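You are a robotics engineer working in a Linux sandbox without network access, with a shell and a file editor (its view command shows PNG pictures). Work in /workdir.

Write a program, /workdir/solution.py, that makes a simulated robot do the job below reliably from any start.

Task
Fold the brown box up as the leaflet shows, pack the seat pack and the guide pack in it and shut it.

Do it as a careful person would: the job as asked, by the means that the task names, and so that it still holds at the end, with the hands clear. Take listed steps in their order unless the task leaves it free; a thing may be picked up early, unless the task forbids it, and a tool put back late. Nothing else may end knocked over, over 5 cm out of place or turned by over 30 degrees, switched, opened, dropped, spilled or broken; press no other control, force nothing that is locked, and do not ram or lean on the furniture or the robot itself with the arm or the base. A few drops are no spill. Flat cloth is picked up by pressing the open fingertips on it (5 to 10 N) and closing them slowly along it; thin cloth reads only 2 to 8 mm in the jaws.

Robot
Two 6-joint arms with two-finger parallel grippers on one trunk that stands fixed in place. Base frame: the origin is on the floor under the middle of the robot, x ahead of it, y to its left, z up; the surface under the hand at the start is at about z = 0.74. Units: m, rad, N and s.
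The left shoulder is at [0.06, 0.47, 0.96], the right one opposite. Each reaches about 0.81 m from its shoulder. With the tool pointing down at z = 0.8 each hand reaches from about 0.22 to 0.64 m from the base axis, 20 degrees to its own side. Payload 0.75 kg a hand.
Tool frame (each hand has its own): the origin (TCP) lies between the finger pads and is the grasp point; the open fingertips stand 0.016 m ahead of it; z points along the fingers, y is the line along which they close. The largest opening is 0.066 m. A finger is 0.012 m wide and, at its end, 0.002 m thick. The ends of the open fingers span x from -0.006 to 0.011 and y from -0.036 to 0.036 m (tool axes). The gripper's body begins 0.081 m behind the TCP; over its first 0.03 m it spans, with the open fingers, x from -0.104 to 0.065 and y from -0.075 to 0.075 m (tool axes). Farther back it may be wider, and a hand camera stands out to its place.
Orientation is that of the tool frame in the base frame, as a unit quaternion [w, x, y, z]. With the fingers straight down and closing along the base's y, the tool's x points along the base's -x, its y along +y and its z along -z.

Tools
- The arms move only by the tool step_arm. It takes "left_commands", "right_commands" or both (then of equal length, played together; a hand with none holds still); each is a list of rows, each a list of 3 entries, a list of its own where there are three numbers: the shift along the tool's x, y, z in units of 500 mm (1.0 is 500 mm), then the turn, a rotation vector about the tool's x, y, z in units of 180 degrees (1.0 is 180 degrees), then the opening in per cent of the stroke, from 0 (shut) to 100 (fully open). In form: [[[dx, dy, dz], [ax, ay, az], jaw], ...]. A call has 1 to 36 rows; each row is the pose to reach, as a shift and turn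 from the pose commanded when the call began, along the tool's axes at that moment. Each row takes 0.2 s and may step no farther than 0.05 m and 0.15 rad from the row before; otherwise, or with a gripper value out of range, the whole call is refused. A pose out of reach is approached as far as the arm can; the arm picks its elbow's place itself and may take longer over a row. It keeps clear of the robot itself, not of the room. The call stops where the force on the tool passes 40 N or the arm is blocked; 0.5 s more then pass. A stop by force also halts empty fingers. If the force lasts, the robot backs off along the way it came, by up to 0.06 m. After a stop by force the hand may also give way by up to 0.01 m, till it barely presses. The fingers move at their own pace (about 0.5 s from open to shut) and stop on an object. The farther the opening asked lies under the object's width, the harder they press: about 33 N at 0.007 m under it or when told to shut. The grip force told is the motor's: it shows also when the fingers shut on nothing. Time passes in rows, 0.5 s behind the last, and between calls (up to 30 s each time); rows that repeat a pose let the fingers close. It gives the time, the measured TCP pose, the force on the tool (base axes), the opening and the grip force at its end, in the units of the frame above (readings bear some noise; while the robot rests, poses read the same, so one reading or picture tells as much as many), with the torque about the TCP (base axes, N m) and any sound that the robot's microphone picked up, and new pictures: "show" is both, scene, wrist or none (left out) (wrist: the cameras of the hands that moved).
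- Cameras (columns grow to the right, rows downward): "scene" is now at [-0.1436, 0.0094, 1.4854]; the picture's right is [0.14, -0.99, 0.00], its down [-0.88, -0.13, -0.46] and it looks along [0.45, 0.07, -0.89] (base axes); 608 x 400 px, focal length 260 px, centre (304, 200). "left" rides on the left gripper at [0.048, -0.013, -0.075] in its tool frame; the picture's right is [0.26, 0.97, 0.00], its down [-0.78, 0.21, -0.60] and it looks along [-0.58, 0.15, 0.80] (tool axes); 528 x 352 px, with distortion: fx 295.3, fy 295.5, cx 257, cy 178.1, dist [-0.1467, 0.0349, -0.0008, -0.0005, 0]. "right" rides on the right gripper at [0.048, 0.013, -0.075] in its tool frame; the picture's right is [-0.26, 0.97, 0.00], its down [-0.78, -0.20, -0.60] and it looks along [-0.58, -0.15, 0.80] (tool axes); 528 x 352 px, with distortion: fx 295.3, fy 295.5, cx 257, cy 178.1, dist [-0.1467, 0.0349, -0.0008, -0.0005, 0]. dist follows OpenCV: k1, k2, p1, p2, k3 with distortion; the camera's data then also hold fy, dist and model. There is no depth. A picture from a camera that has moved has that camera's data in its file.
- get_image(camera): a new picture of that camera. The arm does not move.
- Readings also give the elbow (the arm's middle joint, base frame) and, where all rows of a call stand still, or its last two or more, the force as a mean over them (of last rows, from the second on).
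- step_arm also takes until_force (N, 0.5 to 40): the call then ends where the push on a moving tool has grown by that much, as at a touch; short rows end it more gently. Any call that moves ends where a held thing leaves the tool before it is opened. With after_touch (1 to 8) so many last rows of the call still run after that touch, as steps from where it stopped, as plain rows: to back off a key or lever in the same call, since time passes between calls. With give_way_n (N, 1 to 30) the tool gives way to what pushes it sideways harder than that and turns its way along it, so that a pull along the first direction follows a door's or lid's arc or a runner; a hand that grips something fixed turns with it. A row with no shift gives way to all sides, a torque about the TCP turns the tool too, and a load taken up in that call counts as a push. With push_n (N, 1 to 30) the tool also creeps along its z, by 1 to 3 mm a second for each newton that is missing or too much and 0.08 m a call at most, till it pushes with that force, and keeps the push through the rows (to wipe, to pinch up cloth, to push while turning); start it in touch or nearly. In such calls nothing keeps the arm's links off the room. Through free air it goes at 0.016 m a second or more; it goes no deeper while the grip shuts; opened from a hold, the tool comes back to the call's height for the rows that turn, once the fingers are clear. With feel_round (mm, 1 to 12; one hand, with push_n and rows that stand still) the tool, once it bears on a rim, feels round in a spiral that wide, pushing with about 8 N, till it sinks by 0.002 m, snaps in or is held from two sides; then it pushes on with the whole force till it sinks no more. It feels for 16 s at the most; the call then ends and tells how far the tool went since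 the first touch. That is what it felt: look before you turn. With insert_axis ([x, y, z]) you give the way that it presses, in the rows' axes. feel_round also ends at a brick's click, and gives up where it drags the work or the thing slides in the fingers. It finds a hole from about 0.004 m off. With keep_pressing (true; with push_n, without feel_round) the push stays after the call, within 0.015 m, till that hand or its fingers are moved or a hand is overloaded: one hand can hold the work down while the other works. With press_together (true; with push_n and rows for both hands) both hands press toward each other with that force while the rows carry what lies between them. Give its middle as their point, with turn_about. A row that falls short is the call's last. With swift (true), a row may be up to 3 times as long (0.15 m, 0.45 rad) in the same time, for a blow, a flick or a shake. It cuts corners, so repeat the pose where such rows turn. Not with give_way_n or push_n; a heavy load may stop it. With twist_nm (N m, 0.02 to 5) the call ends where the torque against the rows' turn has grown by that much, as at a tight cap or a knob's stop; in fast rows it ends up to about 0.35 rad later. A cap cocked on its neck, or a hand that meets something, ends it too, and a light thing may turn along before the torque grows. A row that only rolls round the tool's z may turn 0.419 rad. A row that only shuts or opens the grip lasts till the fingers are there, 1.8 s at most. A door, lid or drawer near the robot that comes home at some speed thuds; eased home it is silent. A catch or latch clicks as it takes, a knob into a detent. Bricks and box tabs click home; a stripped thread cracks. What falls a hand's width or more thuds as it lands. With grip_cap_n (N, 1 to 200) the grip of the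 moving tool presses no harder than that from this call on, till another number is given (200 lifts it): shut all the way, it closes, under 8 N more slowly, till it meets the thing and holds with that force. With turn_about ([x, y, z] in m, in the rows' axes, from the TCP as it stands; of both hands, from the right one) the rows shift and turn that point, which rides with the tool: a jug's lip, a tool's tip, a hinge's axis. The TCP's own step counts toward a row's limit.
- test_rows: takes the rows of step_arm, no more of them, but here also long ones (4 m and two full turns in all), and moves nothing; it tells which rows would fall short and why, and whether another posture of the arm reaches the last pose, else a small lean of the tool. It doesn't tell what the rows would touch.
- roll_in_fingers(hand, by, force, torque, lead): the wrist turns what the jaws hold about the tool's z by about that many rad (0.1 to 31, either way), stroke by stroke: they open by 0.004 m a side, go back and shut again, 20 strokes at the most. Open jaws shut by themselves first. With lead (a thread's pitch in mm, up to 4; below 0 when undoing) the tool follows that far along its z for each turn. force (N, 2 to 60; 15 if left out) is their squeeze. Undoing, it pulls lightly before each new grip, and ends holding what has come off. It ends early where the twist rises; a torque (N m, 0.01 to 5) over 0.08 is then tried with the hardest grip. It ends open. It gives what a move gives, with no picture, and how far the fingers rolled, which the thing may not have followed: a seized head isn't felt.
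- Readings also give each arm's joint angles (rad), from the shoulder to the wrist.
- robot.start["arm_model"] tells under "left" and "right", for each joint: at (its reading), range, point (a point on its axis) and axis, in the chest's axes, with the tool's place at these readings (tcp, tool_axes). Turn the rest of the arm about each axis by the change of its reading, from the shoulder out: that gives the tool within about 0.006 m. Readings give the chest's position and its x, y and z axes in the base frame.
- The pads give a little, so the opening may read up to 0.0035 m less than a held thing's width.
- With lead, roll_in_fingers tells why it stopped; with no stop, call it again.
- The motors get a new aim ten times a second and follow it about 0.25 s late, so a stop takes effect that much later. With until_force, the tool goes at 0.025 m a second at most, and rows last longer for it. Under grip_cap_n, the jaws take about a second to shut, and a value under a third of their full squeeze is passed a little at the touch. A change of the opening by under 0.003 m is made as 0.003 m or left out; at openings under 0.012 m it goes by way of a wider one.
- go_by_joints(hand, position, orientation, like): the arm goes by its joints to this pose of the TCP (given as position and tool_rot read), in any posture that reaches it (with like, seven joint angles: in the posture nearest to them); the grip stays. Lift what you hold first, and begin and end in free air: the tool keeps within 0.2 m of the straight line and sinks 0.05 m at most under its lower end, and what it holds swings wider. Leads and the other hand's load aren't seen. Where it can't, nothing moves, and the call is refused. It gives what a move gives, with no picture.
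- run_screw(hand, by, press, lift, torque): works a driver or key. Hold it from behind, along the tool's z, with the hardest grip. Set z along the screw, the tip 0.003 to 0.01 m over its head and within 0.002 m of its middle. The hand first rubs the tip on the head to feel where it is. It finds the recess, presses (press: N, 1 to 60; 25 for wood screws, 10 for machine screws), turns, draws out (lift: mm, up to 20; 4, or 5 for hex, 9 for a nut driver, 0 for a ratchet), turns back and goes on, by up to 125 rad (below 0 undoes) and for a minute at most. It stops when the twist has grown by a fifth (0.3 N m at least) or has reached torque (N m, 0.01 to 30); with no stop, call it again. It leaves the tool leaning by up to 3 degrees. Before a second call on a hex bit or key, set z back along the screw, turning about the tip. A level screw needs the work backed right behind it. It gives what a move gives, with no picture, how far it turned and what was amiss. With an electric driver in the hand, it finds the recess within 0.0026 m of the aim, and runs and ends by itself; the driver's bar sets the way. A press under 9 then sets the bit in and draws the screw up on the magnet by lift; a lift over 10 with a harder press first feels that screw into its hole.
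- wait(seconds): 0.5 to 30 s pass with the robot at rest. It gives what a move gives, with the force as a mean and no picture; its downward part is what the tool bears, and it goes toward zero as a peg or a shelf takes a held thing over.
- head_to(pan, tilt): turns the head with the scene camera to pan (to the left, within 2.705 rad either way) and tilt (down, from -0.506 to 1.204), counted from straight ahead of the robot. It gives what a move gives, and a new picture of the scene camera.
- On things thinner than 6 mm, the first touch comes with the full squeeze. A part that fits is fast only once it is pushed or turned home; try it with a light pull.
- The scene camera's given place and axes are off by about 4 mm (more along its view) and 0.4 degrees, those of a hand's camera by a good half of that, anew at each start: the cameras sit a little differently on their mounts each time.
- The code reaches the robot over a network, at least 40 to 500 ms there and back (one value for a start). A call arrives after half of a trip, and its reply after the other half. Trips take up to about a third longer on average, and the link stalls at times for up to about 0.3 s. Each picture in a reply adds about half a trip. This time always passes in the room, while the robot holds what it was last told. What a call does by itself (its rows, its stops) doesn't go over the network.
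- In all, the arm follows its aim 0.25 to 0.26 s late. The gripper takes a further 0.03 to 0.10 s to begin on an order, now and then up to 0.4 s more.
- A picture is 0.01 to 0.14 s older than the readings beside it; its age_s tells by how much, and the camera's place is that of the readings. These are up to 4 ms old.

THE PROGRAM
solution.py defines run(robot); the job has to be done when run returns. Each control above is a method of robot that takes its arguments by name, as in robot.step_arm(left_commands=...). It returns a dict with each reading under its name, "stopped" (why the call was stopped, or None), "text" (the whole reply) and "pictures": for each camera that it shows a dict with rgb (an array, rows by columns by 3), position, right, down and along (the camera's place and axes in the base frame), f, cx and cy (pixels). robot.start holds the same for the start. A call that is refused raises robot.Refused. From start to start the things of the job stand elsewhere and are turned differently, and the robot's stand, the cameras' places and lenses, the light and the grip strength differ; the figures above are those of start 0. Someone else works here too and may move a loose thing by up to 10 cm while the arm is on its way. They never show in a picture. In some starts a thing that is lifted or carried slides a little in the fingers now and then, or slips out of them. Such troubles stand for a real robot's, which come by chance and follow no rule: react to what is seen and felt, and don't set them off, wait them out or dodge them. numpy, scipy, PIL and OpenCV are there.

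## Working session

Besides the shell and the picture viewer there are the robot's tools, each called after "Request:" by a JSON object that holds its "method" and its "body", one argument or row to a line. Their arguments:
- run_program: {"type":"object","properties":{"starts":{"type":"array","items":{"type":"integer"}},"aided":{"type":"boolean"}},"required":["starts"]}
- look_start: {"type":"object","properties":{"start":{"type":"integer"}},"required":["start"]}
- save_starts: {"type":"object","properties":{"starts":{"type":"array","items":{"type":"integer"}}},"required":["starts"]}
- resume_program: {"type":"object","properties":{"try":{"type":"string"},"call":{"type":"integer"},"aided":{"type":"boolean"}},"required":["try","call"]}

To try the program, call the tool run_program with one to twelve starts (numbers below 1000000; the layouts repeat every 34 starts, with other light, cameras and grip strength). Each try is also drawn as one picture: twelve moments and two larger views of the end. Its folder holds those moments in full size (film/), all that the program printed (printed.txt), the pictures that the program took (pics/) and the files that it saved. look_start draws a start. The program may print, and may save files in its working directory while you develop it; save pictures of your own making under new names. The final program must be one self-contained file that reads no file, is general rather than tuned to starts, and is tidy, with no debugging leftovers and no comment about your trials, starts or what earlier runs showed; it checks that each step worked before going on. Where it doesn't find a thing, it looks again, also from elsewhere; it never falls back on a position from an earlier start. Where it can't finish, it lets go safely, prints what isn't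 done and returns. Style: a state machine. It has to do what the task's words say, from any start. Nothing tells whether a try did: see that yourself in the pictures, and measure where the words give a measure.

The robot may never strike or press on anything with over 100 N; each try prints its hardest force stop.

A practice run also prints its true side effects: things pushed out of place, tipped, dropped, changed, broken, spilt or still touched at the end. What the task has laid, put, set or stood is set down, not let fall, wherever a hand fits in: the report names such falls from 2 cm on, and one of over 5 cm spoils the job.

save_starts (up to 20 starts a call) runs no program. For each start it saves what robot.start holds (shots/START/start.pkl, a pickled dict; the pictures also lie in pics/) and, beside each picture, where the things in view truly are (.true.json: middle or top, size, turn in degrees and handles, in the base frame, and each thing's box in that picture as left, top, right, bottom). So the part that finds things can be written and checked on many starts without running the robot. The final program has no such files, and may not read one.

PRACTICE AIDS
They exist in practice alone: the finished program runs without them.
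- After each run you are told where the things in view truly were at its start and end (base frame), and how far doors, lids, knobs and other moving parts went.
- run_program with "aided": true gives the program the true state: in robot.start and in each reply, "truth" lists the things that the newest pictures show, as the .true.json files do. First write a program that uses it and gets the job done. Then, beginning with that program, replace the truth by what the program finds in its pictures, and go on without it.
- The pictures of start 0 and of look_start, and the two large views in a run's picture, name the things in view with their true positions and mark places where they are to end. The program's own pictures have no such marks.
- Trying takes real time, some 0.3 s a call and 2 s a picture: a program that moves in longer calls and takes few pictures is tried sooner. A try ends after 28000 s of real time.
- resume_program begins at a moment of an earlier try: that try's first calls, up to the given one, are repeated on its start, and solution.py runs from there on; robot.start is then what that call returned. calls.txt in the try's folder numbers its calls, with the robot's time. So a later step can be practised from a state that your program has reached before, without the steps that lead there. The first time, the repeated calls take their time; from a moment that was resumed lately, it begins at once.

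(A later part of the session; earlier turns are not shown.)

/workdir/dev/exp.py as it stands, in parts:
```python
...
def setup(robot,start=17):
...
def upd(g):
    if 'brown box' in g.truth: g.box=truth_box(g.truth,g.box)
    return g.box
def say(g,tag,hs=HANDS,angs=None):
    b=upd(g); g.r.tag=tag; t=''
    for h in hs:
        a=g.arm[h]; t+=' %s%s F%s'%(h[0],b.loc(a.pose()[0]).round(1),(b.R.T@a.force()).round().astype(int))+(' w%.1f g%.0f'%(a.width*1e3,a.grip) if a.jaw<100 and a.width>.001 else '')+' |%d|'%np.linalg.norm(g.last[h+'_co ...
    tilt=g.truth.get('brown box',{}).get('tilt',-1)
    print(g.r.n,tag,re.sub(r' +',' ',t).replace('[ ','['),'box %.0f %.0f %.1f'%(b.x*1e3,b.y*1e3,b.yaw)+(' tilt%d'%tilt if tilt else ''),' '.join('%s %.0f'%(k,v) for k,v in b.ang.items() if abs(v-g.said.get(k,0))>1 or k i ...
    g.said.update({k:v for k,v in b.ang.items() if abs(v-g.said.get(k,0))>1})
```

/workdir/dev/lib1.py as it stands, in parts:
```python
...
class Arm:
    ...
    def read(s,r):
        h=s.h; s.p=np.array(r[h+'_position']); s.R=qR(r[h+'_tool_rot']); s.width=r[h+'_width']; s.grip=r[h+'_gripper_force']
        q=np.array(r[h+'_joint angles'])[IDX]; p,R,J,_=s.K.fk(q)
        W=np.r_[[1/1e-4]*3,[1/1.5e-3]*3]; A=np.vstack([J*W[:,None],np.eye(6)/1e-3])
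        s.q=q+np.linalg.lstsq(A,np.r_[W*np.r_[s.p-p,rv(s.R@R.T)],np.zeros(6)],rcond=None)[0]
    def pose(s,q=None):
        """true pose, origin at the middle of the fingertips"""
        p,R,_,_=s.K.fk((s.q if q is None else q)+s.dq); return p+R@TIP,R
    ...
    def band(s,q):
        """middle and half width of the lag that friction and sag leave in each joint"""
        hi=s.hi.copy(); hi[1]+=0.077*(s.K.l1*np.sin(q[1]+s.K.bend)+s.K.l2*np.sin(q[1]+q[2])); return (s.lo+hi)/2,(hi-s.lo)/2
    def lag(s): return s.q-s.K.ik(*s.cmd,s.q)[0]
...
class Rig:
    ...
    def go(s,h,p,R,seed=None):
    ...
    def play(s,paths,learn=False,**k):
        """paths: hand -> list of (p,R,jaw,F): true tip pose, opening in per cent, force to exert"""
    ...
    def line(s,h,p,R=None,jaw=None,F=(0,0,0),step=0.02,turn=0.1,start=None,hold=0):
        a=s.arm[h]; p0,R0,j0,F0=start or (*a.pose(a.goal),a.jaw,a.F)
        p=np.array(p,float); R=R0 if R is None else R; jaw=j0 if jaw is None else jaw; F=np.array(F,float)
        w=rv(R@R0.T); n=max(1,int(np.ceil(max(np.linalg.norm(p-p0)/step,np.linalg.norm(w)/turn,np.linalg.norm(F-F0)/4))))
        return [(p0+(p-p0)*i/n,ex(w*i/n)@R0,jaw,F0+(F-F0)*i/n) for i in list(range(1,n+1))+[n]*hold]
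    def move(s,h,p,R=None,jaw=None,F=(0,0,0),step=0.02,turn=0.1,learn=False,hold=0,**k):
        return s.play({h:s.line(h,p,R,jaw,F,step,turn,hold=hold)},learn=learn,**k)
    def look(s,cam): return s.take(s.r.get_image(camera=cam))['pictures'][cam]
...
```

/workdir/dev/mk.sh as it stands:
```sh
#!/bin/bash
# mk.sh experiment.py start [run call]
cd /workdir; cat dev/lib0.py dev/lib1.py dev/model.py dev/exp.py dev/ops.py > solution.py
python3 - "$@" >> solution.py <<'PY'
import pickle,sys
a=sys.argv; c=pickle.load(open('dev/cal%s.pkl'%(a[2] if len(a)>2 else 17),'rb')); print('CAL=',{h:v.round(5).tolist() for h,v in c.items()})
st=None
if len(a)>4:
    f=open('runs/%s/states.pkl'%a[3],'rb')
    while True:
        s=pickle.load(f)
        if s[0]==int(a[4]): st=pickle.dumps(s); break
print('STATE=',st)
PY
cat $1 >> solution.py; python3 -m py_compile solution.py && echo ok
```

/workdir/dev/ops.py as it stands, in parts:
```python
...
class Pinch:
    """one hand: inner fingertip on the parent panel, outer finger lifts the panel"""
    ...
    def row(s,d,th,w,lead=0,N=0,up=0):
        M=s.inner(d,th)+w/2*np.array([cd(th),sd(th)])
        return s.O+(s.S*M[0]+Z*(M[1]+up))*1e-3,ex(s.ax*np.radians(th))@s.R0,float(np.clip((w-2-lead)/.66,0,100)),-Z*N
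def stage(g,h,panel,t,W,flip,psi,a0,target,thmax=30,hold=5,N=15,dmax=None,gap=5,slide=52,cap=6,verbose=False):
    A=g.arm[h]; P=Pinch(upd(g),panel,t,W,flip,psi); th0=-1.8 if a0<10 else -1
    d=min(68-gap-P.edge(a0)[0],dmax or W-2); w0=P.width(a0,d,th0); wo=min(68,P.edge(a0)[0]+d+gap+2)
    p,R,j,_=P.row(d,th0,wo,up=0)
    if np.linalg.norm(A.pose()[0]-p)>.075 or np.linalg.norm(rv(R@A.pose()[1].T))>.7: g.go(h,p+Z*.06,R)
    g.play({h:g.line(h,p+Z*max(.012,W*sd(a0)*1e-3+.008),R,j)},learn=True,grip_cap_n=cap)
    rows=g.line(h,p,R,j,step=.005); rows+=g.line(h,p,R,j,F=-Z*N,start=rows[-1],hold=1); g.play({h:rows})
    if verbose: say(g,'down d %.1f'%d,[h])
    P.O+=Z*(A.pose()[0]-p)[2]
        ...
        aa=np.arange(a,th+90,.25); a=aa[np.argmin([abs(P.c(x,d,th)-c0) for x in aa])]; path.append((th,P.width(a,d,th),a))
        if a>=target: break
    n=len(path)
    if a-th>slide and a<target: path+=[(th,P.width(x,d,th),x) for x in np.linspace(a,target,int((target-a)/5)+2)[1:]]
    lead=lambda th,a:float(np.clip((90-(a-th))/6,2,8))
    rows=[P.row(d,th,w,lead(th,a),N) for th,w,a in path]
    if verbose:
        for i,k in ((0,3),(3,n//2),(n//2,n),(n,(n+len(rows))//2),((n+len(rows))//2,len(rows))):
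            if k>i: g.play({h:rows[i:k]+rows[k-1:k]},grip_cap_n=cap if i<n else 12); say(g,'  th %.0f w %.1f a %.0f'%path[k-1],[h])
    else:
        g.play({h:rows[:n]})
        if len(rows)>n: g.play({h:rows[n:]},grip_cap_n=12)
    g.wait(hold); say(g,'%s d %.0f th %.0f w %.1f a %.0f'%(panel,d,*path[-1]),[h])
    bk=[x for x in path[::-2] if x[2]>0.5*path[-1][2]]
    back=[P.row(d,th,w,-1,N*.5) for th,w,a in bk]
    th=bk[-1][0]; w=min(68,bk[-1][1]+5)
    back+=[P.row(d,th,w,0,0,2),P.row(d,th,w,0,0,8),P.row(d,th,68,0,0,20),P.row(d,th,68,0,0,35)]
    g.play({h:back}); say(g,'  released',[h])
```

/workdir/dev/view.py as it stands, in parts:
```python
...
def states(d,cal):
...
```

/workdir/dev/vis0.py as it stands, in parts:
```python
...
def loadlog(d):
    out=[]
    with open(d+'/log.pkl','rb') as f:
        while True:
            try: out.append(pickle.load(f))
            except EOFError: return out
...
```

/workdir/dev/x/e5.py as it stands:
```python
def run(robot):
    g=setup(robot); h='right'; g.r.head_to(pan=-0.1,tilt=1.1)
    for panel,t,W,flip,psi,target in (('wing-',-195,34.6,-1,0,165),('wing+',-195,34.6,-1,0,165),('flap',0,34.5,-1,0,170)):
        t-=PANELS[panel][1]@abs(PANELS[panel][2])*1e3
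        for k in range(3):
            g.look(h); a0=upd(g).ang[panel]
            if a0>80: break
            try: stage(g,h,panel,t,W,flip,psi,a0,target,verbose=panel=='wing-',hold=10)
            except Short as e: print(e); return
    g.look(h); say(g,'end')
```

Request:
{"method": "run_program", "body": {
  "starts": [17],
  "aided": true
}}

```text
start 17: the program crashed; ended at 83 s after 59 calls; force stops 1, the hardest at 40 N; side effects: set box lid is still touched; picture: runs/018_start17/film.png
truly, at the start (base frame, m): brown box middle [0.388, 0.015, 0.741], turned 175.0 degrees; seat pack middle [0.349, 0.347, 0.752], turned 72.0 degrees; brown box inside top [0.388, 0.013, 0.743], turned 175.0 degrees; guide pack middle [0.453, 0.274, 0.75], turned -45.0 degrees; brown box right side middle [0.285, 0.024, 0.741], turned to 0.0 degrees (shut 90.0, open 0.0); brown box right back ear middle [0.277, -0.068, 0.741], turned to 0.0 degrees (shut 90.0, open 0.0); brown box back wall middle [0.38, -0.078, 0.741], turned to -0.0 degrees (shut 90.0, open 0.0); brown box right front ear middle [0.293, 0.119, 0.741], turned to -0.0 degrees (shut 90.0, open 0.0); brown box right lid wing middle [0.279, -0.16, 0.741], turned to 0.0 degrees (shut 90.0, open 0.0); brown box front wall middle [0.396, 0.108, 0.741], turned to -0.0 degrees (shut 90.0, open 0.0); brown box lid middle [0.372, -0.166, 0.741], turned to 0.0 degrees (shut 90.0, open 0.0); brown box inner wall middle [0.4, 0.157, 0.741], turned to 0.0 degrees (shut 90.0, open 0.0); brown box wall top middle [0.398, 0.133, 0.741], turned to -0.0 degrees (shut 90.0, open 0.0); brown box left side middle [0.491, 0.006, 0.741], turned to 0.0 degrees (shut 90.0, open 0.0); brown box left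 back ear middle [0.482, -0.086, 0.741], turned to 0.0 degrees (shut 90.0, open 0.0); brown box left front ear middle [0.498, 0.101, 0.741], turned to -0.0 degrees (shut 90.0, open 0.0)
truly, at the end (base frame, m): brown box middle [0.385, 0.019, 0.742], turned 175.0 degrees; seat pack middle [0.349, 0.347, 0.752], turned 72.0 degrees; brown box inside top [0.385, 0.017, 0.743], turned 175.0 degrees; guide pack middle [0.453, 0.274, 0.75], turned -45.0 degrees; brown box lid flap middle [0.362, -0.243, 0.748], turned to 23.8 degrees (shut 90.0, open 0.0); brown box lid middle [0.369, -0.161, 0.742], turned to 0.1 degrees (shut 90.0, open 0.0); brown box left lid wing middle [0.461, -0.173, 0.742], turned to 0.2 degrees (shut 90.0, open 0.0); brown box right lid wing middle [0.276, -0.156, 0.745], turned to 14.0 degrees (shut 90.0, open 0.0); brown box back wall middle [0.377, -0.074, 0.742], turned to -0.1 degrees (shut 90.0, open 0.0); brown box left back ear middle [0.479, -0.082, 0.742], turned to 0.1 degrees (shut 90.0, open 0.0); brown box right back ear middle [0.275, -0.064, 0.742], turned to 0.0 degrees (shut 90.0, open 0.0); brown box left side middle [0.488, 0.01, 0.742], turned to 0.0 degrees (shut 90.0, open 0.0); brown box right side middle [0.283, 0.029, 0.742], turned to 0.1 degrees (shut 90.0, open 0.0); brown box front wall middle [0.394, 0.112, 0.741], turned to 0.0 degrees (shut 90.0, open 0.0); brown box left front ear middle [0.497, 0.105, 0.742], turned to 0.0 degrees (shut 90.0, open 0.0); brown box right front ear middle [0.292, 0.123, 0.742], turned to 0.0 degrees (shut 90.0, open 0.0)
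truly, parts that move: brown box right side turns from 90 (shut) to 0 (open) degrees: 0 at the start, 0 to 0.1 on the way, 0.1 at the end; brown box right back ear turns from 90 (shut) to 0 (open) degrees: 0 at the start, 0 to 0 on the way, 0 at the end; brown box back wall turns from 90 (shut) to 0 (open) degrees: -0 at the start, -0.4 to -0 on the way, -0.1 at the end; brown box right front ear turns from 90 (shut) to 0 (open) degrees: -0 at the start, -0 to -0 on the way, 0 at the end; brown box right lid wing turns from 90 (shut) to 0 (open) degrees: 0 at the start, 0 to 37.7 on the way, 14 at the end; brown box front wall turns from 90 (shut) to 0 (open) degrees: -0 at the start, -0 to -0 on the way, 0 at the end; brown box lid turns from 90 (shut) to 0 (open) degrees: 0 at the start, 0 to 0.3 on the way, 0.1 at the end; brown box inner wall turns from 90 (shut) to 0 (open) degrees: 0 at the start, 0 to 0 on the way, 0 at the end
Traceback (most recent call last):
  File "solution.py", line 348, in run
    g.play({h:[P.row(d,th,w,8,N)]}); out+=' %.1f:%.1f(w%.1f g%.0f)'%(np.degrees(np.arcsin(A.pose()[1][:,1]@Z*np.sign(A.pose()[1][:,1]@P.S))),g.truth[NAMES[panel]]['now'],A.width*1e3,A.grip)
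    ~~~~~~^^^^^^^^^^^^^^^^^^^^^^^^^
  File "solution.py", line 269, in w
    try: return _f(*a,**k)
                ~~^^^^^^^^
  File "solution.py", line 175, in play
    raise Short(str(r['stopped'])+' '+' '.join(l for l in r['text'].split('\n') if 'out of reach' in l))
<run_path>.Short: stopped in row 2 (right hand): the force on the tool passed its limit at 40 N (the readings are from after the stop); the commanded pose is now the measured one
```

```bash
cd /workdir; cat $(ls -dt runs/*/ | head -1)out.txt
```

```text
5 wing- psi 0 cap 6  r[-80. -195.8 0.2] F[-1 0 -16] w60.0 g4 |15| box 386 15 -4.9 
 -0.1:3.6(w60.0 g4) 1.0:5.4(w59.8 g4) 2.1:7.4(w59.5 g6) 2.1:7.3(w59.5 g6) 2.1:7.3(w59.5 g6) 2.1:7.3(w59.5 g6) 2.9:8.7(w59.5 g6) 3.8:10.2(w59.5 g5) 4.8:11.9(w59.4 g5) 5.7:13.1(w59.4 g5)
16 up  r[-82.8 -195.1 35.1] F[0 0 7] |9| box 387 15 -4.9 
21 wing- psi 0 cap 12  r[-80.8 -193.7 0. ] F[-1 -2 -16] w59.8 g11 |22| box 386 15 -4.7 
 -0.1:4.0(w59.7 g11) 1.7:7.1(w59.5 g12) 3.7:10.7(w59.4 g10) 3.8:10.8(w59.4 g10) 3.8:10.8(w59.4 g10) 5.7:13.9(w59.0 g12) 7.3:16.8(w58.9 g11) 11.3:23.6(w58.1 g10) 19.4:37.7(w56.0 g10)
31 up  r[-78.6 -191.5 44.5] F[-1 -2 2] |11| box 386 14 -4.9 wing- 14
36 wing+ psi 10 cap 6  r[81. -197. 1.2] F[-1 0 -10] w62.7 g8 |20| box 386 14 -4.7 
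 -0.0:4.3(w62.7 g7) 0.8:5.9(w62.6 g7) 2.0:8.0(w62.6 g7) 2.1:8.2(w62.4 g6) 2.1:8.2(w62.4 g7) 2.1:8.2(w62.4 g7) 2.9:9.7(w62.4 g7) 3.9:11.5(w62.2 g6) 4.8:13.0(w62.2 g6) 5.7:14.2(w62.1 g6) 7.3:0.1(w54.2 g0) 11.2:0.1(w50.9 g0)
49 up  r[85.1 -195.3 39.2] F[-1 -1 1] |8| box 385 15 -5.1 
54 flap psi 0 cap 9  r[0.8 -252.3 0.4] F[-1 1 -17] w60.6 g7 |20| box 385 14 -5.2 
```

```bash
cd /workdir; sed -i 's/cap=6,/cap=11,/; s/N=15,dmax/N=15,dmax/; s/grip_cap_n=cap if i<n else 12/grip_cap_n=cap if i<n else 15/; s/rows\[n:\]},grip_cap_n=12/rows[n:]},grip_cap_n=15/' dev/ops.py; dev/mk.sh dev/x/e5.py 17
```

```text
ok
```

Request:
{"method": "run_program", "body": {
  "starts": [17],
  "aided": true
}}

```text
start 17: the program ran to its end; ended at 236 s after 69 calls; force stops 0; side effects: none; picture: runs/019_start17/film.png
truly, at the start (base frame, m): brown box middle [0.388, 0.015, 0.741], turned 175.0 degrees; seat pack middle [0.349, 0.347, 0.752], turned 72.0 degrees; brown box inside top [0.388, 0.013, 0.743], turned 175.0 degrees; guide pack middle [0.453, 0.274, 0.75], turned -45.0 degrees; brown box right side middle [0.285, 0.024, 0.741], turned to 0.0 degrees (shut 90.0, open 0.0); brown box right back ear middle [0.277, -0.068, 0.741], turned to 0.0 degrees (shut 90.0, open 0.0); brown box back wall middle [0.38, -0.078, 0.741], turned to -0.0 degrees (shut 90.0, open 0.0); brown box right front ear middle [0.293, 0.119, 0.741], turned to -0.0 degrees (shut 90.0, open 0.0); brown box right lid wing middle [0.279, -0.16, 0.741], turned to 0.0 degrees (shut 90.0, open 0.0); brown box front wall middle [0.396, 0.108, 0.741], turned to -0.0 degrees (shut 90.0, open 0.0); brown box lid middle [0.372, -0.166, 0.741], turned to 0.0 degrees (shut 90.0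, open 0.0); brown box inner wall middle [0.4, 0.157, 0.741], turned to 0.0 degrees (shut 90.0, open 0.0); brown box wall top middle [0.398, 0.133, 0.741], turned to -0.0 degrees (shut 90.0, open 0.0); brown box left side middle [0.491, 0.006, 0.741], turned to 0.0 degrees (shut 90.0, open 0.0); brown box left back ear middle [0.482, -0.086, 0.741], turned to 0.0 degrees (shut 90.0, open 0.0); brown box left front ear middle [0.498, 0.101, 0.741], turned to -0.0 degrees (shut 90.0, open 0.0)
truly, at the end (base frame, m): brown box middle [0.386, 0.027, 0.742], turned 174.0 degrees; seat pack middle [0.349, 0.347, 0.752], turned 72.0 degrees; brown box inside top [0.386, 0.025, 0.743], turned 174.0 degrees; guide pack middle [0.453, 0.274, 0.75], turned -45.0 degrees; brown box lid flap middle [0.359, -0.218, 0.759], turned to 92.7 degrees (shut 90.0, open 0.0); brown box lid middle [0.367, -0.153, 0.741], turned to 0.1 degrees (shut 90.0, open 0.0); brown box left lid wing middle [0.459, -0.166, 0.742], turned to 0.4 degrees (shut 90.0, open 0.0); brown box right lid wing middle [0.274, -0.146, 0.742], turned to 0.8 degrees (shut 90.0, open 0.0); brown box back wall middle [0.376, -0.066, 0.742], turned to -0.1 degrees (shut 90.0, open 0.0); brown box left back ear middle [0.478, -0.076, 0.742], turned to 0.3 degrees (shut 90.0, open 0.0); brown box right back ear middle [0.274, -0.054, 0.742], turned to 0.3 degrees (shut 90.0, open 0.0); brown box left side middle [0.489, 0.016, 0.742], turned to 0.2 degrees (shut 90.0, open 0.0); brown box right side middle [0.284, 0.038, 0.742], turned to 0.1 degrees (shut 90.0, open 0.0); brown box front wall middle [0.396, 0.12, 0.742], turned to 0.0 degrees (shut 90.0, open 0.0); leaflet middle [0.701, -0.083, 0.873], turned -109.0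 degrees; brown box inner wall middle [0.402, 0.169, 0.742], turned to -0.0 degrees (shut 90.0, open 0.0)
truly, parts that move: brown box right side turns from 90 (shut) to 0 (open) degrees: 0 at the start, 0 to 0.2 on the way, 0.1 at the end; brown box right back ear turns from 90 (shut) to 0 (open) degrees: 0 at the start, 0 to 0.3 on the way, 0.3 at the end; brown box back wall turns from 90 (shut) to 0 (open) degrees: -0 at the start, -0.3 to -0 on the way, -0.1 at the end; brown box right front ear turns from 90 (shut) to 0 (open) degrees: -0 at the start, -0 to -0 on the way, 0 at the end; brown box right lid wing turns from 90 (shut) to 0 (open) degrees: 0 at the start, 0 to 7.6 on the way, 0.8 at the end; brown box front wall turns from 90 (shut) to 0 (open) degrees: -0 at the start, -0 to 0.1 on the way, 0 at the end; brown box lid turns from 90 (shut) to 0 (open) degrees: 0 at the start, 0 to 0.2 on the way, 0.1 at the end; brown box inner wall turns from 90 (shut) to 0 (open) degrees: 0 at the start, 0 to 0 on the way, -0 at the end
```

```bash
cd /workdir; cat $(ls -dt runs/*/ | head -1)out.txt
```

```text
5 down d 28.4  r[-83.6 -195.4 -0. ] F[-1 -1 -13] |13| box 388 15 -4.9 
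6 closed w0 63.0 wc 62.3  r[-79.7 -195.9 0.2] F[-1 -1 -11] w59.8 g9 |13| box 387 15 -5.0 
7   th 2 w 62.2 a 8  r[-79.8 -195.5 2.4] F[-1 -1 -9] w59.5 g8 |15| box 387 15 -5.0 wing- 8
8   th 13 w 60.5 a 27  r[-75.1 -195.1 7.1] F[-2 -1 -3] w49.8 g0 |10| box 385 15 -5.1 wing- 0
9   th 30 w 54.1 a 58  r[-70.1 -193.8 13.3] F[1 -2 -1] w44.0 g0 |14| box 384 14 -5.0 
10 wing- d 28 th 30 w 54.1 a 58  r[-69.9 -193.7 13.3] F[1 -1 -1] w44.0 g0 |13| box 384 14 -5.0 
11   released  r[-84.3 -193.9 46.4] F[-1 -3 10] |9| box 389 14 -4.9 
14 down d 28.4  r[-83.3 -195.1 -0.1] F[-1 -1 -11] |14| box 389 14 -4.9 
15 closed w0 63.0 wc 61.9  r[-80.7 -195.2 0.3] F[0 -1 -12] w59.4 g9 |13| box 388 14 -4.9 
16   th 2 w 61.8 a 8  r[-80.9 -195.1 2.2] F[-2 -2 -7] w59.0 g9 |13| box 388 14 -4.9 wing- 8
17   th 13 w 60.1 a 28  r[-75.3 -194.9 6.9] F[-2 -2 -3] w49.8 g0 |13| box 386 14 -4.9 wing- 0
18   th 30 w 53.8 a 58  r[-71.8 -193.3 13.3] F[1 -3 0] w44.5 g0 |13| box 386 13 -4.7 
19 wing- d 27 th 30 w 53.8 a 58  r[-71. -193.5 13.3] F[1 -2 0] w44.5 g0 |13| box 386 13 -4.9 
20   released  r[-83.2 -193.9 47.5] F[-1 -1 4] |9| box 390 13 -4.9 
23 down d 28.4  r[-84.1 -195.9 0.2] F[0 0 -13] |12| box 390 13 -4.7 
24 closed w0 63.0 wc 61.5  r[-80.4 -196.4 0.1] F[-1 -2 -8] w59.0 g8 |12| box 389 13 -4.9 
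25   th 2 w 61.4 a 8  r[-80.3 -196.1 2.3] F[-1 -1 -8] w58.7 g9 |12| box 389 13 -4.9 wing- 7
26   th 13 w 59.7 a 27  r[-76. -195.8 7.1] F[-2 -1 -4] w49.4 g0 |9| box 387 12 -4.7 wing- 0
27   th 30 w 53.5 a 58  r[-71.6 -194.4 13.2] F[1 -1 -3] w43.8 g0 |16| box 387 12 -4.5 
28 wing- d 27 th 30 w 53.5 a 58  r[-71.5 -194.4 13.3] F[1 -1 -4] w43.7 g0 |15| box 387 12 -4.5 
29   released  r[-84.4 -194.1 47.1] F[0 -1 6] |8| box 391 13 -4.7 
36 wing+ d 31 th 30 w 56.2 a 62  r[68.5 -197.9 13.2] F[-3 -1 -6] w45.1 g0 |10| box 392 12 -5.1 
37   released  r[85. -195.3 46.8] F[-2 -1 4] |9| box 389 13 -5.2 
43 wing+ d 30 th 30 w 55.6 a 61  r[69.6 -197.5 13.3] F[-4 -1 -1] w45.8 g0 |12| box 389 11 -5.5 
44   released  r[84.2 -193.7 47.7] F[-1 -1 7] |8| box 386 12 -5.6 
50 wing+ d 29 th 30 w 54.7 a 60  r[71. -196.7 12.9] F[-1 1 -6] w44.6 g0 |12| box 385 10 -6.2 
51   released  r[86.3 -192.5 47.3] F[-1 -1 5] |9| box 382 11 -6.2 
58 flap d 29 th 30 w 54.9 a 60  r[-0.3 -245.7 15.5] F[1 4 -6] w52.2 g9 |25| box 383 11 -6.2 flap 57
59   released  r[0.5 -255.1 47.1] F[0 0 6] |8| box 383 14 -6.4 flap 31
66 flap d 28 th 30 w 6.8 a 170  r[0. -229. 5.2] F[1 5 -6] w10.9 g14 |31| box 385 16 -6.4 flap 155
67   released  r[-0.5 -262.6 51.9] F[0 -1 3] |8| box 386 27 -6.4 flap 93
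69 end  l[-84.8 336.1 286.3] F[-1 0 -4] |0| r[-0.5 -262.6 51.9] F[0 -1 3] |8| box 386 27 -6.4 
```

```bash
cd /workdir; cat > dev/lagp.py <<'EOF'
exec(open('/workdir/dev/view.py').read())
d=sys.argv[1]; h=sys.argv[2]; rng=eval(sys.argv[3])
L=loadlog(d); A=Arm(L[0][2],h); S={}
f=open(d+'/states.pkl','rb')
try:
    while True: s=pickle.load(f); S[s[0]]=s[1][h]
except EOFError: pass
n0=min(S)-1 if min(S)>3 else 0
for i,(name,k,r,tag) in enumerate(L):
    if i+n0 in rng and i+n0 in S and h+'_position' in r:
        A.read(r); A.__dict__.update(S[i+n0]); mid,half=A.band(A.q)
        print(i+n0,'e-mid',np.degrees(A.lag()-mid).round(1),'q-goal',np.degrees(A.q-A.goal).round(1),'side',A.side.round(1),'F',r[h+'_contact_force'],'M',r[h+'_moment'],'q',A.q.round(1))
print(np.degrees(A.lo).round(2),np.degrees(A.hi).round(2))
EOF
python3 dev/lagp.py runs/019_start17 right "[5,6,7,8,9,10,33,34,35,36,55,56,57,58,65,66]"
```

```text
5 e-mid [ 0.1 -1.6 -0.5 -0.2 -0.2  0. ] q-goal [ 0.1 -0.1  0.3 -0.1 -0.2  0. ] side [0. 0. 0. 0. 0. 0.] F [0.8, 2.1, 13.6] M [-0.4, -0.23, -0.02] q [ 0.9  0.5  2.  -0.1  0.7 -0.6]
6 e-mid [ 0.2 -1.7 -0.3 -0.3 -0.3  0. ] q-goal [ 0.2 -0.2  0.4 -0.2 -0.3  0.1] side [0. 0. 0. 0. 0. 0.] F [1.0, 1.2, 13.4] M [-0.22, -0.36, 0.09] q [ 0.9  0.5  2.  -0.1  0.7 -0.6]
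7 e-mid [ 0.1 -1.7 -0.4 -0.2 -0.3  0.1] q-goal [ 0.1 -0.2  0.3 -0.3 -0.4  0.1] side [0. 0. 0. 0. 0. 0.] F [-1.9, -1.4, 15.1] M [-0.04, -0.78, -0.1] q [ 0.9  0.5  2.   0.   0.7 -0.7]
8 e-mid [ 0.1 -1.6 -0.4  0.  -0.3 -0.1] q-goal [ 0.1 -0.1  0.3 -0.7 -0.8 -0.1] side [0. 0. 0. 0. 0. 0.] F [-0.7, 0.5, 10.4] M [-0.02, -0.25, 0.02] q [ 0.8  0.6  1.9  0.2  0.9 -0.9]
9 e-mid [ 0.5 -1.7 -0.1  0.8  0.  -0. ] q-goal [ 0.5 -0.2  0.5 -0.7 -1.2 -0.1] side [0. 0. 0. 0. 0. 0.] F [-7.6, -1.9, 12.7] M [0.14, -0.35, -0.08] q [ 0.7  0.7  1.7  0.4  1.2 -1.1]
10 e-mid [ 0.5 -1.6 -0.2  0.8  0.1 -0. ] q-goal [ 0.5 -0.1  0.4 -0.7 -1.1 -0.1] side [0. 0. 0. 0. 0. 0.] F [-5.6, -0.6, 12.7] M [0.12, -0.24, -0.1] q [ 0.7  0.7  1.6  0.4  1.2 -1.1]
33 e-mid [-0.  -2.1 -0.8  0.  -0.  -0.2] q-goal [-0.  -0.2  0.2  0.  -0.1 -0.2] side [0. 0. 0. 0. 0. 0.] F [7.6, 5.4, 14.9] M [0.13, 0.65, -0.05] q [ 0.6  0.8  1.4  0.   1.  -1. ]
34 e-mid [-0.1 -2.1 -0.8  0.  -0.2 -0.2] q-goal [-0.1 -0.1  0.2 -0.  -0.3 -0.2] side [0. 0. 0. 0. 0. 0.] F [7.5, 3.8, 13.9] M [0.0, 0.52, 0.01] q [ 0.6  0.8  1.4  0.   1.  -1. ]
35 e-mid [-0.4 -1.2 -0.8 -1.1  0.1  0.4] q-goal [-0.1  0.   0.7  0.1 -0.3  0.9] side [ 1.  -0.5  1.  -1.  -0.9  1. ] F [9.6, 8.1, 8.7] M [-0.26, 0.22, -0.21] q [ 0.8  0.6  1.9 -0.9  0.5  0. ]
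36 e-mid [-0.3 -1.4 -0.6 -1.3 -0.1  0.7] q-goal [-0.1 -0.1  1.  -0.1 -0.5  1.2] side [ 1.  -0.5  1.  -1.  -0.9  1. ] F [5.9, 3.6, 8.2] M [-0.21, 0.12, -0.14] q [ 0.8  0.6  1.9 -0.9  0.5  0. ]
55 e-mid [-0.1 -1.7 -0.5  0.4 -0.2 -0.3] q-goal [-0.1 -0.2  0.2  0.3 -0.2 -0.3] side [0. 0. 0. 0. 0. 0.] F [5.7, 4.6, 12.7] M [0.19, 0.26, 0.05] q [0.6 0.5 2.  0.  0.6 0.7]
56 e-mid [-0.1 -1.7 -0.3  0.  -0.4  0.1] q-goal [-0.1 -0.2  0.4 -0.1 -0.4  0.2] side [0. 0. 0. 0. 0. 0.] F [1.9, 0.1, 14.7] M [0.25, 0.13, 0.09] q [0.6 0.5 2.  0.  0.6 0.7]
57 e-mid [-0.6 -3.   0.4 -0.6  0.4 -0.7] q-goal [-0.4 -0.3  0.4  0.3 -0.5 -0.3] side [ 1.  1. -1. -1.  1.  1.] F [-9.4, -16.3, 24.1] M [0.52, 0.07, 0.16] q [ 0.8  0.7  1.6 -0.3  1.3  1. ]
58 e-mid [-0.6 -2.7 -0.  -0.7  1.  -0.6] q-goal [-0.3  0.1 -0.   0.2  0.1 -0.1] side [ 1.  1. -1. -1.  1.  1.] F [-2.8, -6.3, 24.4] M [0.07, 0.16, -0.08] q [ 0.8  0.7  1.6 -0.3  1.3  1. ]
65 e-mid [-0.8 -3.   0.5 -0.9  1.3 -0.5] q-goal [-0.7 -0.4  0.5  0.4  0.1 -0.4] side [ 0.3  0.8 -1.   0.1  0.3  0.1] F [-13.7, -21.2, 26.8] M [0.04, -0.16, 0.18] q [ 0.9  0.8  1.5 -0.3  1.3  1. ]
66 e-mid [-0.8 -2.8  0.1 -0.9  1.3 -0.5] q-goal [-0.7 -0.3  0.2  0.5  0.1 -0.4] side [ 0.3  0.8 -1.   0.1  0.3  0.1] F [-6.6, -14.2, 27.9] M [-0.1, 0.03, 0.08] q [ 0.9  0.8  1.5 -0.3  1.3  1. ]
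[-0.22  0.1  -0.24 -0.45 -0.25 -0.46] [0.28 0.51 0.77 0.34 0.34 0.49]
```

```bash
cd /workdir; cat > dev/x/e10.py <<'EOF'
def run(robot):
    g=setup(robot); h='right'; A=g.arm[h]
    V={'a':(15,11,'const',0),'b':(15,11,'vary',5),'c':(15,14,'vary',0),'d':(20,11,'vary',0),'e':(15,8,'const',5),'f':(15,11,'const',5),'g':(12,11,'const',6),'h':(20,14,'const',5),'i':(15,8,'const',0)}
    for panel,t,W,psi,vs in (('wing-',-195,34.6,0,'iafh'),('wing+',-195,34.6,0,'bdch'),('side-',-30,43,0,'iegfh'),('side+',-50,43,-18,'eafh')):
      for v in vs:
        N,cap,mode,drag=V[v]
        g.look('scene'); P=Pinch(upd(g),panel,t,W,-1,psi); d=62-W; th0=-1.8
        p,R,j,_=P.row(d,th0,68)
        try:
            g.go(h,p+Z*.05,R); g.move(h,p+Z*.012,R,100,learn=True,grip_cap_n=cap)
            rows=g.line(h,p,R,j,step=.005); rows+=g.line(h,p,R,j,F=-Z*N,start=rows[-1],hold=1); g.play({h:rows})
            g.play({h:[P.row(d,th0,w,l,N) for w,l in ((65,0),(62,0),(62,3),(62,8),(62,8),(62,12),(62,12))]}); say(g,'%s %s'%(panel,V[v]),[h])
            rows=[]
            for th in np.linspace(th0,20,12)[1:]:
                w=62-max(0,th-6)*.3; r=list(P.row(d+drag*min(1,(th-th0)/15),th,w,12,N))
                if mode=='const': r[2]=P.row(d,th0,62,12)[2]
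                rows.append(r)
            g.play({h:rows+rows[-1:]}); say(g,'   ->',[h],[panel]); ok=g.box.ang[panel]>20
            g.play({h:[P.row(d,th,w,0,0,2),P.row(d,th,w,0,0,6),P.row(d,th,68,0,0,12),P.row(d,th,68,0,0,30)]})
            if ok: break
        except Short as e: print(e); g.move(h,A.pose()[0]+Z*.03)
EOF
dev/mk.sh dev/x/e10.py 17
```

```text
ok
```

Request:
{"method": "run_program", "body": {
  "starts": [17],
  "aided": true
}}

```text
start 17: the program ran to its end; ended at 226 s after 77 calls; force stops 0; side effects: none; picture: runs/020_start17/film.png
truly, at the start (base frame, m): brown box middle [0.388, 0.015, 0.741], turned 175.0 degrees; seat pack middle [0.349, 0.347, 0.752], turned 72.0 degrees; brown box inside top [0.388, 0.013, 0.743], turned 175.0 degrees; guide pack middle [0.453, 0.274, 0.75], turned -45.0 degrees; brown box right side middle [0.285, 0.024, 0.741], turned to 0.0 degrees (shut 90.0, open 0.0); brown box right back ear middle [0.277, -0.068, 0.741], turned to 0.0 degrees (shut 90.0, open 0.0); brown box back wall middle [0.38, -0.078, 0.741], turned to -0.0 degrees (shut 90.0, open 0.0); brown box right front ear middle [0.293, 0.119, 0.741], turned to -0.0 degrees (shut 90.0, open 0.0); brown box right lid wing middle [0.279, -0.16, 0.741], turned to 0.0 degrees (shut 90.0, open 0.0); brown box front wall middle [0.396, 0.108, 0.741], turned to -0.0 degrees (shut 90.0, open 0.0); brown box lid middle [0.372, -0.166, 0.741], turned to 0.0 degrees (shut 90.0, open 0.0); brown box inner wall middle [0.4, 0.157, 0.741], turned to 0.0 degrees (shut 90.0, open 0.0); brown box wall top middle [0.398, 0.133, 0.741], turned to -0.0 degrees (shut 90.0, open 0.0); brown box left side middle [0.491, 0.006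, 0.741], turned to 0.0 degrees (shut 90.0, open 0.0); brown box left back ear middle [0.482, -0.086, 0.741], turned to 0.0 degrees (shut 90.0, open 0.0); brown box left front ear middle [0.498, 0.101, 0.741], turned to -0.0 degrees (shut 90.0, open 0.0)
truly, at the end (base frame, m): brown box middle [0.369, 0.01, 0.741], turned 174.0 degrees; seat pack middle [0.349, 0.347, 0.752], turned 72.0 degrees; brown box inside top [0.369, 0.008, 0.743], turned 174.0 degrees; guide pack middle [0.453, 0.274, 0.75], turned -45.0 degrees; brown box left back ear middle [0.461, -0.093, 0.744], turned to 0.2 degrees (shut 90.0, open 0.0); brown box left side middle [0.472, -0.001, 0.744], turned to 6.7 degrees (shut 90.0, open 0.0); brown box back wall middle [0.359, -0.083, 0.742], turned to 0.2 degrees (shut 90.0, open 0.0); brown box left lid wing middle [0.441, -0.183, 0.747], turned to 20.1 degrees (shut 90.0, open 0.0); brown box left front ear middle [0.482, 0.094, 0.744], turned to 0.3 degrees (shut 90.0, open 0.0); brown box lid middle [0.349, -0.17, 0.742], turned to -0.2 degrees (shut 90.0, open 0.0); brown box front wall middle [0.379, 0.103, 0.742], turned to 0.4 degrees (shut 90.0, open 0.0); brown box wall top middle [0.382, 0.128, 0.742], turned to -0.0 degrees (shut 90.0, open 0.0); brown box right back ear middle [0.257, -0.071, 0.745], turned to 0.1 degrees (shut 90.0, open 0.0); brown box right side middle [0.267, 0.021, 0.745], turned to 8.8 degrees (shut 90.0, open 0.0); brown box inner wall middle [0.385, 0.152, 0.742], turned to -0.0 degrees (shut 90.0, open 0.0); leaflet middle [0.701, -0.083, 0.873], turned -109.0 degrees
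truly, parts that move: brown box right side turns from 90 (shut) to 0 (open) degrees: 0 at the start, 0 to 29.2 on the way, 8.8 at the end; brown box right back ear turns from 90 (shut) to 0 (open) degrees: 0 at the start, 0 to 0.1 on the way, 0.1 at the end; brown box back wall turns from 90 (shut) to 0 (open) degrees: -0 at the start, -0.3 to 0.3 on the way, 0.2 at the end; brown box right front ear turns from 90 (shut) to 0 (open) degrees: -0 at the start, -0 to 0.3 on the way, 0.3 at the end; brown box right lid wing turns from 90 (shut) to 0 (open) degrees: 0 at the start, 0 to 36.3 on the way, 13.8 at the end; brown box front wall turns from 90 (shut) to 0 (open) degrees: -0 at the start, -0 to 0.5 on the way, 0.4 at the end; brown box lid turns from 90 (shut) to 0 (open) degrees: 0 at the start, -0.3 to 0.3 on the way, -0.2 at the end; brown box inner wall turns from 90 (shut) to 0 (open) degrees: 0 at the start, 0 to 0 on the way, -0 at the end
```

```bash
cd /workdir; cat $(ls -dt runs/*/ | head -1)out.txt
```

```text
5 wing- (15, 8, 'const', 0)  r[-79.7 -195.9 0.2] F[0 -1 -11] w59.8 g5 |14| box 387 15 -5.0 
6    ->  r[-74.5 -194.6 10.2] F[0 -1 -3] w48.8 g0 |11| box 386 15 -4.9 wing- 0
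12 wing- (15, 11, 'const', 0)  r[-80.6 -195.3 0.1] F[-1 -1 -10] w58.1 g9 |13| box 387 14 -4.9 
13    ->  r[-74.6 -193.9 9.7] F[0 -1 -4] w47.0 g0 |12| box 386 14 -4.9 wing- 0
19 wing- (15, 11, 'const', 5)  r[-81.4 -194.8 0.1] F[-1 -2 -10] w58.7 g9 |15| box 389 14 -4.3 
20    ->  r[-79.6 -193.7 11.3] F[3 -1 0] w53.0 g7 |16| box 390 14 -3.9 wing- 36
26 wing+ (15, 11, 'vary', 5)  r[81.8 -196. 0.6] F[-1 -1 -11] w61.9 g8 |20| box 393 14 -3.7 wing- 14
27    ->  r[71.1 -197.5 8.9] F[1 1 -8] w43.8 g0 |15| box 391 13 -4.1 wing+ 7
33 wing+ (20, 11, 'vary', 0)  r[81.3 -196.1 0.9] F[-1 -1 -17] w62.1 g9 |24| box 390 14 -4.1 
34    ->  r[78. -197.1 11.2] F[-1 0 -11] w55.4 g7 |20| box 390 14 -4.9 wing+ 47
40 side- (15, 8, 'const', 0)  r[-93.1 -29.5 -0.5] F[-2 -3 -8] w58.2 g8 |14| box 386 14 -5.6 wing+ 20
41    ->  r[-87.1 -28.9 9.4] F[0 -2 -2] w47.8 g0 |15| box 385 13 -5.4 side- 0
47 side- (15, 8, 'const', 5)  r[-93.6 -30.3 -0.4] F[-1 -2 -11] w57.0 g7 |14| box 386 13 -5.5 
48    ->  r[-91.9 -28.3 10.4] F[4 0 0] w54.7 g5 |17| box 386 13 -5.1 side- 29
54 side+ (15, 8, 'const', 5)  r[93.9 -53. 2.2] F[-1 -1 -12] w62.7 g8 |15| box 386 13 -5.0 side- 9
55    ->  r[84.5 -53.8 10.8] F[4 3 -11] w48.0 g0 |16| box 384 11 -5.4 side+ 0
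61 side+ (15, 11, 'const', 0)  r[93.9 -51.1 2.3] F[-2 -3 -6] w62.2 g9 |16| box 383 12 -5.2 
62    ->  r[85.4 -52.5 10.5] F[4 3 -14] w47.4 g0 |18| box 384 11 -5.3 side+ 0
68 side+ (15, 11, 'const', 5)  r[93.6 -52.2 2. ] F[0 1 -14] w63.0 g9 |16| box 381 11 -5.4 
69    ->  r[84. -53. 10.8] F[2 3 -12] w47.2 g0 |19| box 379 9 -5.8 side+ 0
75 side+ (20, 14, 'const', 5)  r[93.5 -52.1 2.2] F[0 1 -17] w62.6 g13 |20| box 377 11 -5.2 
76    ->  r[93.4 -53.1 10.7] F[5 6 -19] w49.8 g0 |23| box 369 8 -6.5 side+ 7
```

```bash
cd /workdir; ls; ls dev dev/x; wc -l dev/*.py dev/x/*.py; cat dev/mk.sh
```

```text
__pycache__
dev
pics
runs
shots
solution.py
start0
dev:
cal17.pkl
calib.py
exp.py
geo.py
half.npy
lagp.py
lib0.py
lib1.py
mk.sh
model.py
mont.py
ops.py
poses.npy
view.py
vis0.py
x

dev/x:
e1.py
e10.py
e2.py
e3.py
e4.py
e5.py
e6.py
e7.py
e8.py
e9.py
   21 dev/calib.py
   29 dev/exp.py
   32 dev/geo.py
   13 dev/lagp.py
   99 dev/lib0.py
   95 dev/lib1.py
   59 dev/model.py
   13 dev/mont.py
   52 dev/ops.py
   49 dev/view.py
  107 dev/vis0.py
   20 dev/x/e1.py
   21 dev/x/e10.py
   24 dev/x/e2.py
   26 dev/x/e3.py
   20 dev/x/e4.py
   10 dev/x/e5.py
   14 dev/x/e6.py
   16 dev/x/e7.py
   13 dev/x/e8.py
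   14 dev/x/e9.py
  747 total
#!/bin/bash
# mk.sh experiment.py start [run call]
cd /workdir; cat dev/lib0.py dev/lib1.py dev/model.py dev/exp.py dev/ops.py > solution.py
python3 - "$@" >> solution.py <<'PY'
import pickle,sys
a=sys.argv; c=pickle.load(open('dev/cal%s.pkl'%(a[2] if len(a)>2 else 17),'rb')); print('CAL=',{h:v.round(5).tolist() for h,v in c.items()})
st=None
if len(a)>4:
    f=open('runs/%s/states.pkl'%a[3],'rb')
    while True:
        s=pickle.load(f)
        if s[0]==int(a[4]): st=pickle.dumps(s); break
print('STATE=',st)
PY
cat $1 >> solution.py; python3 -m py_compile solution.py && echo ok
```

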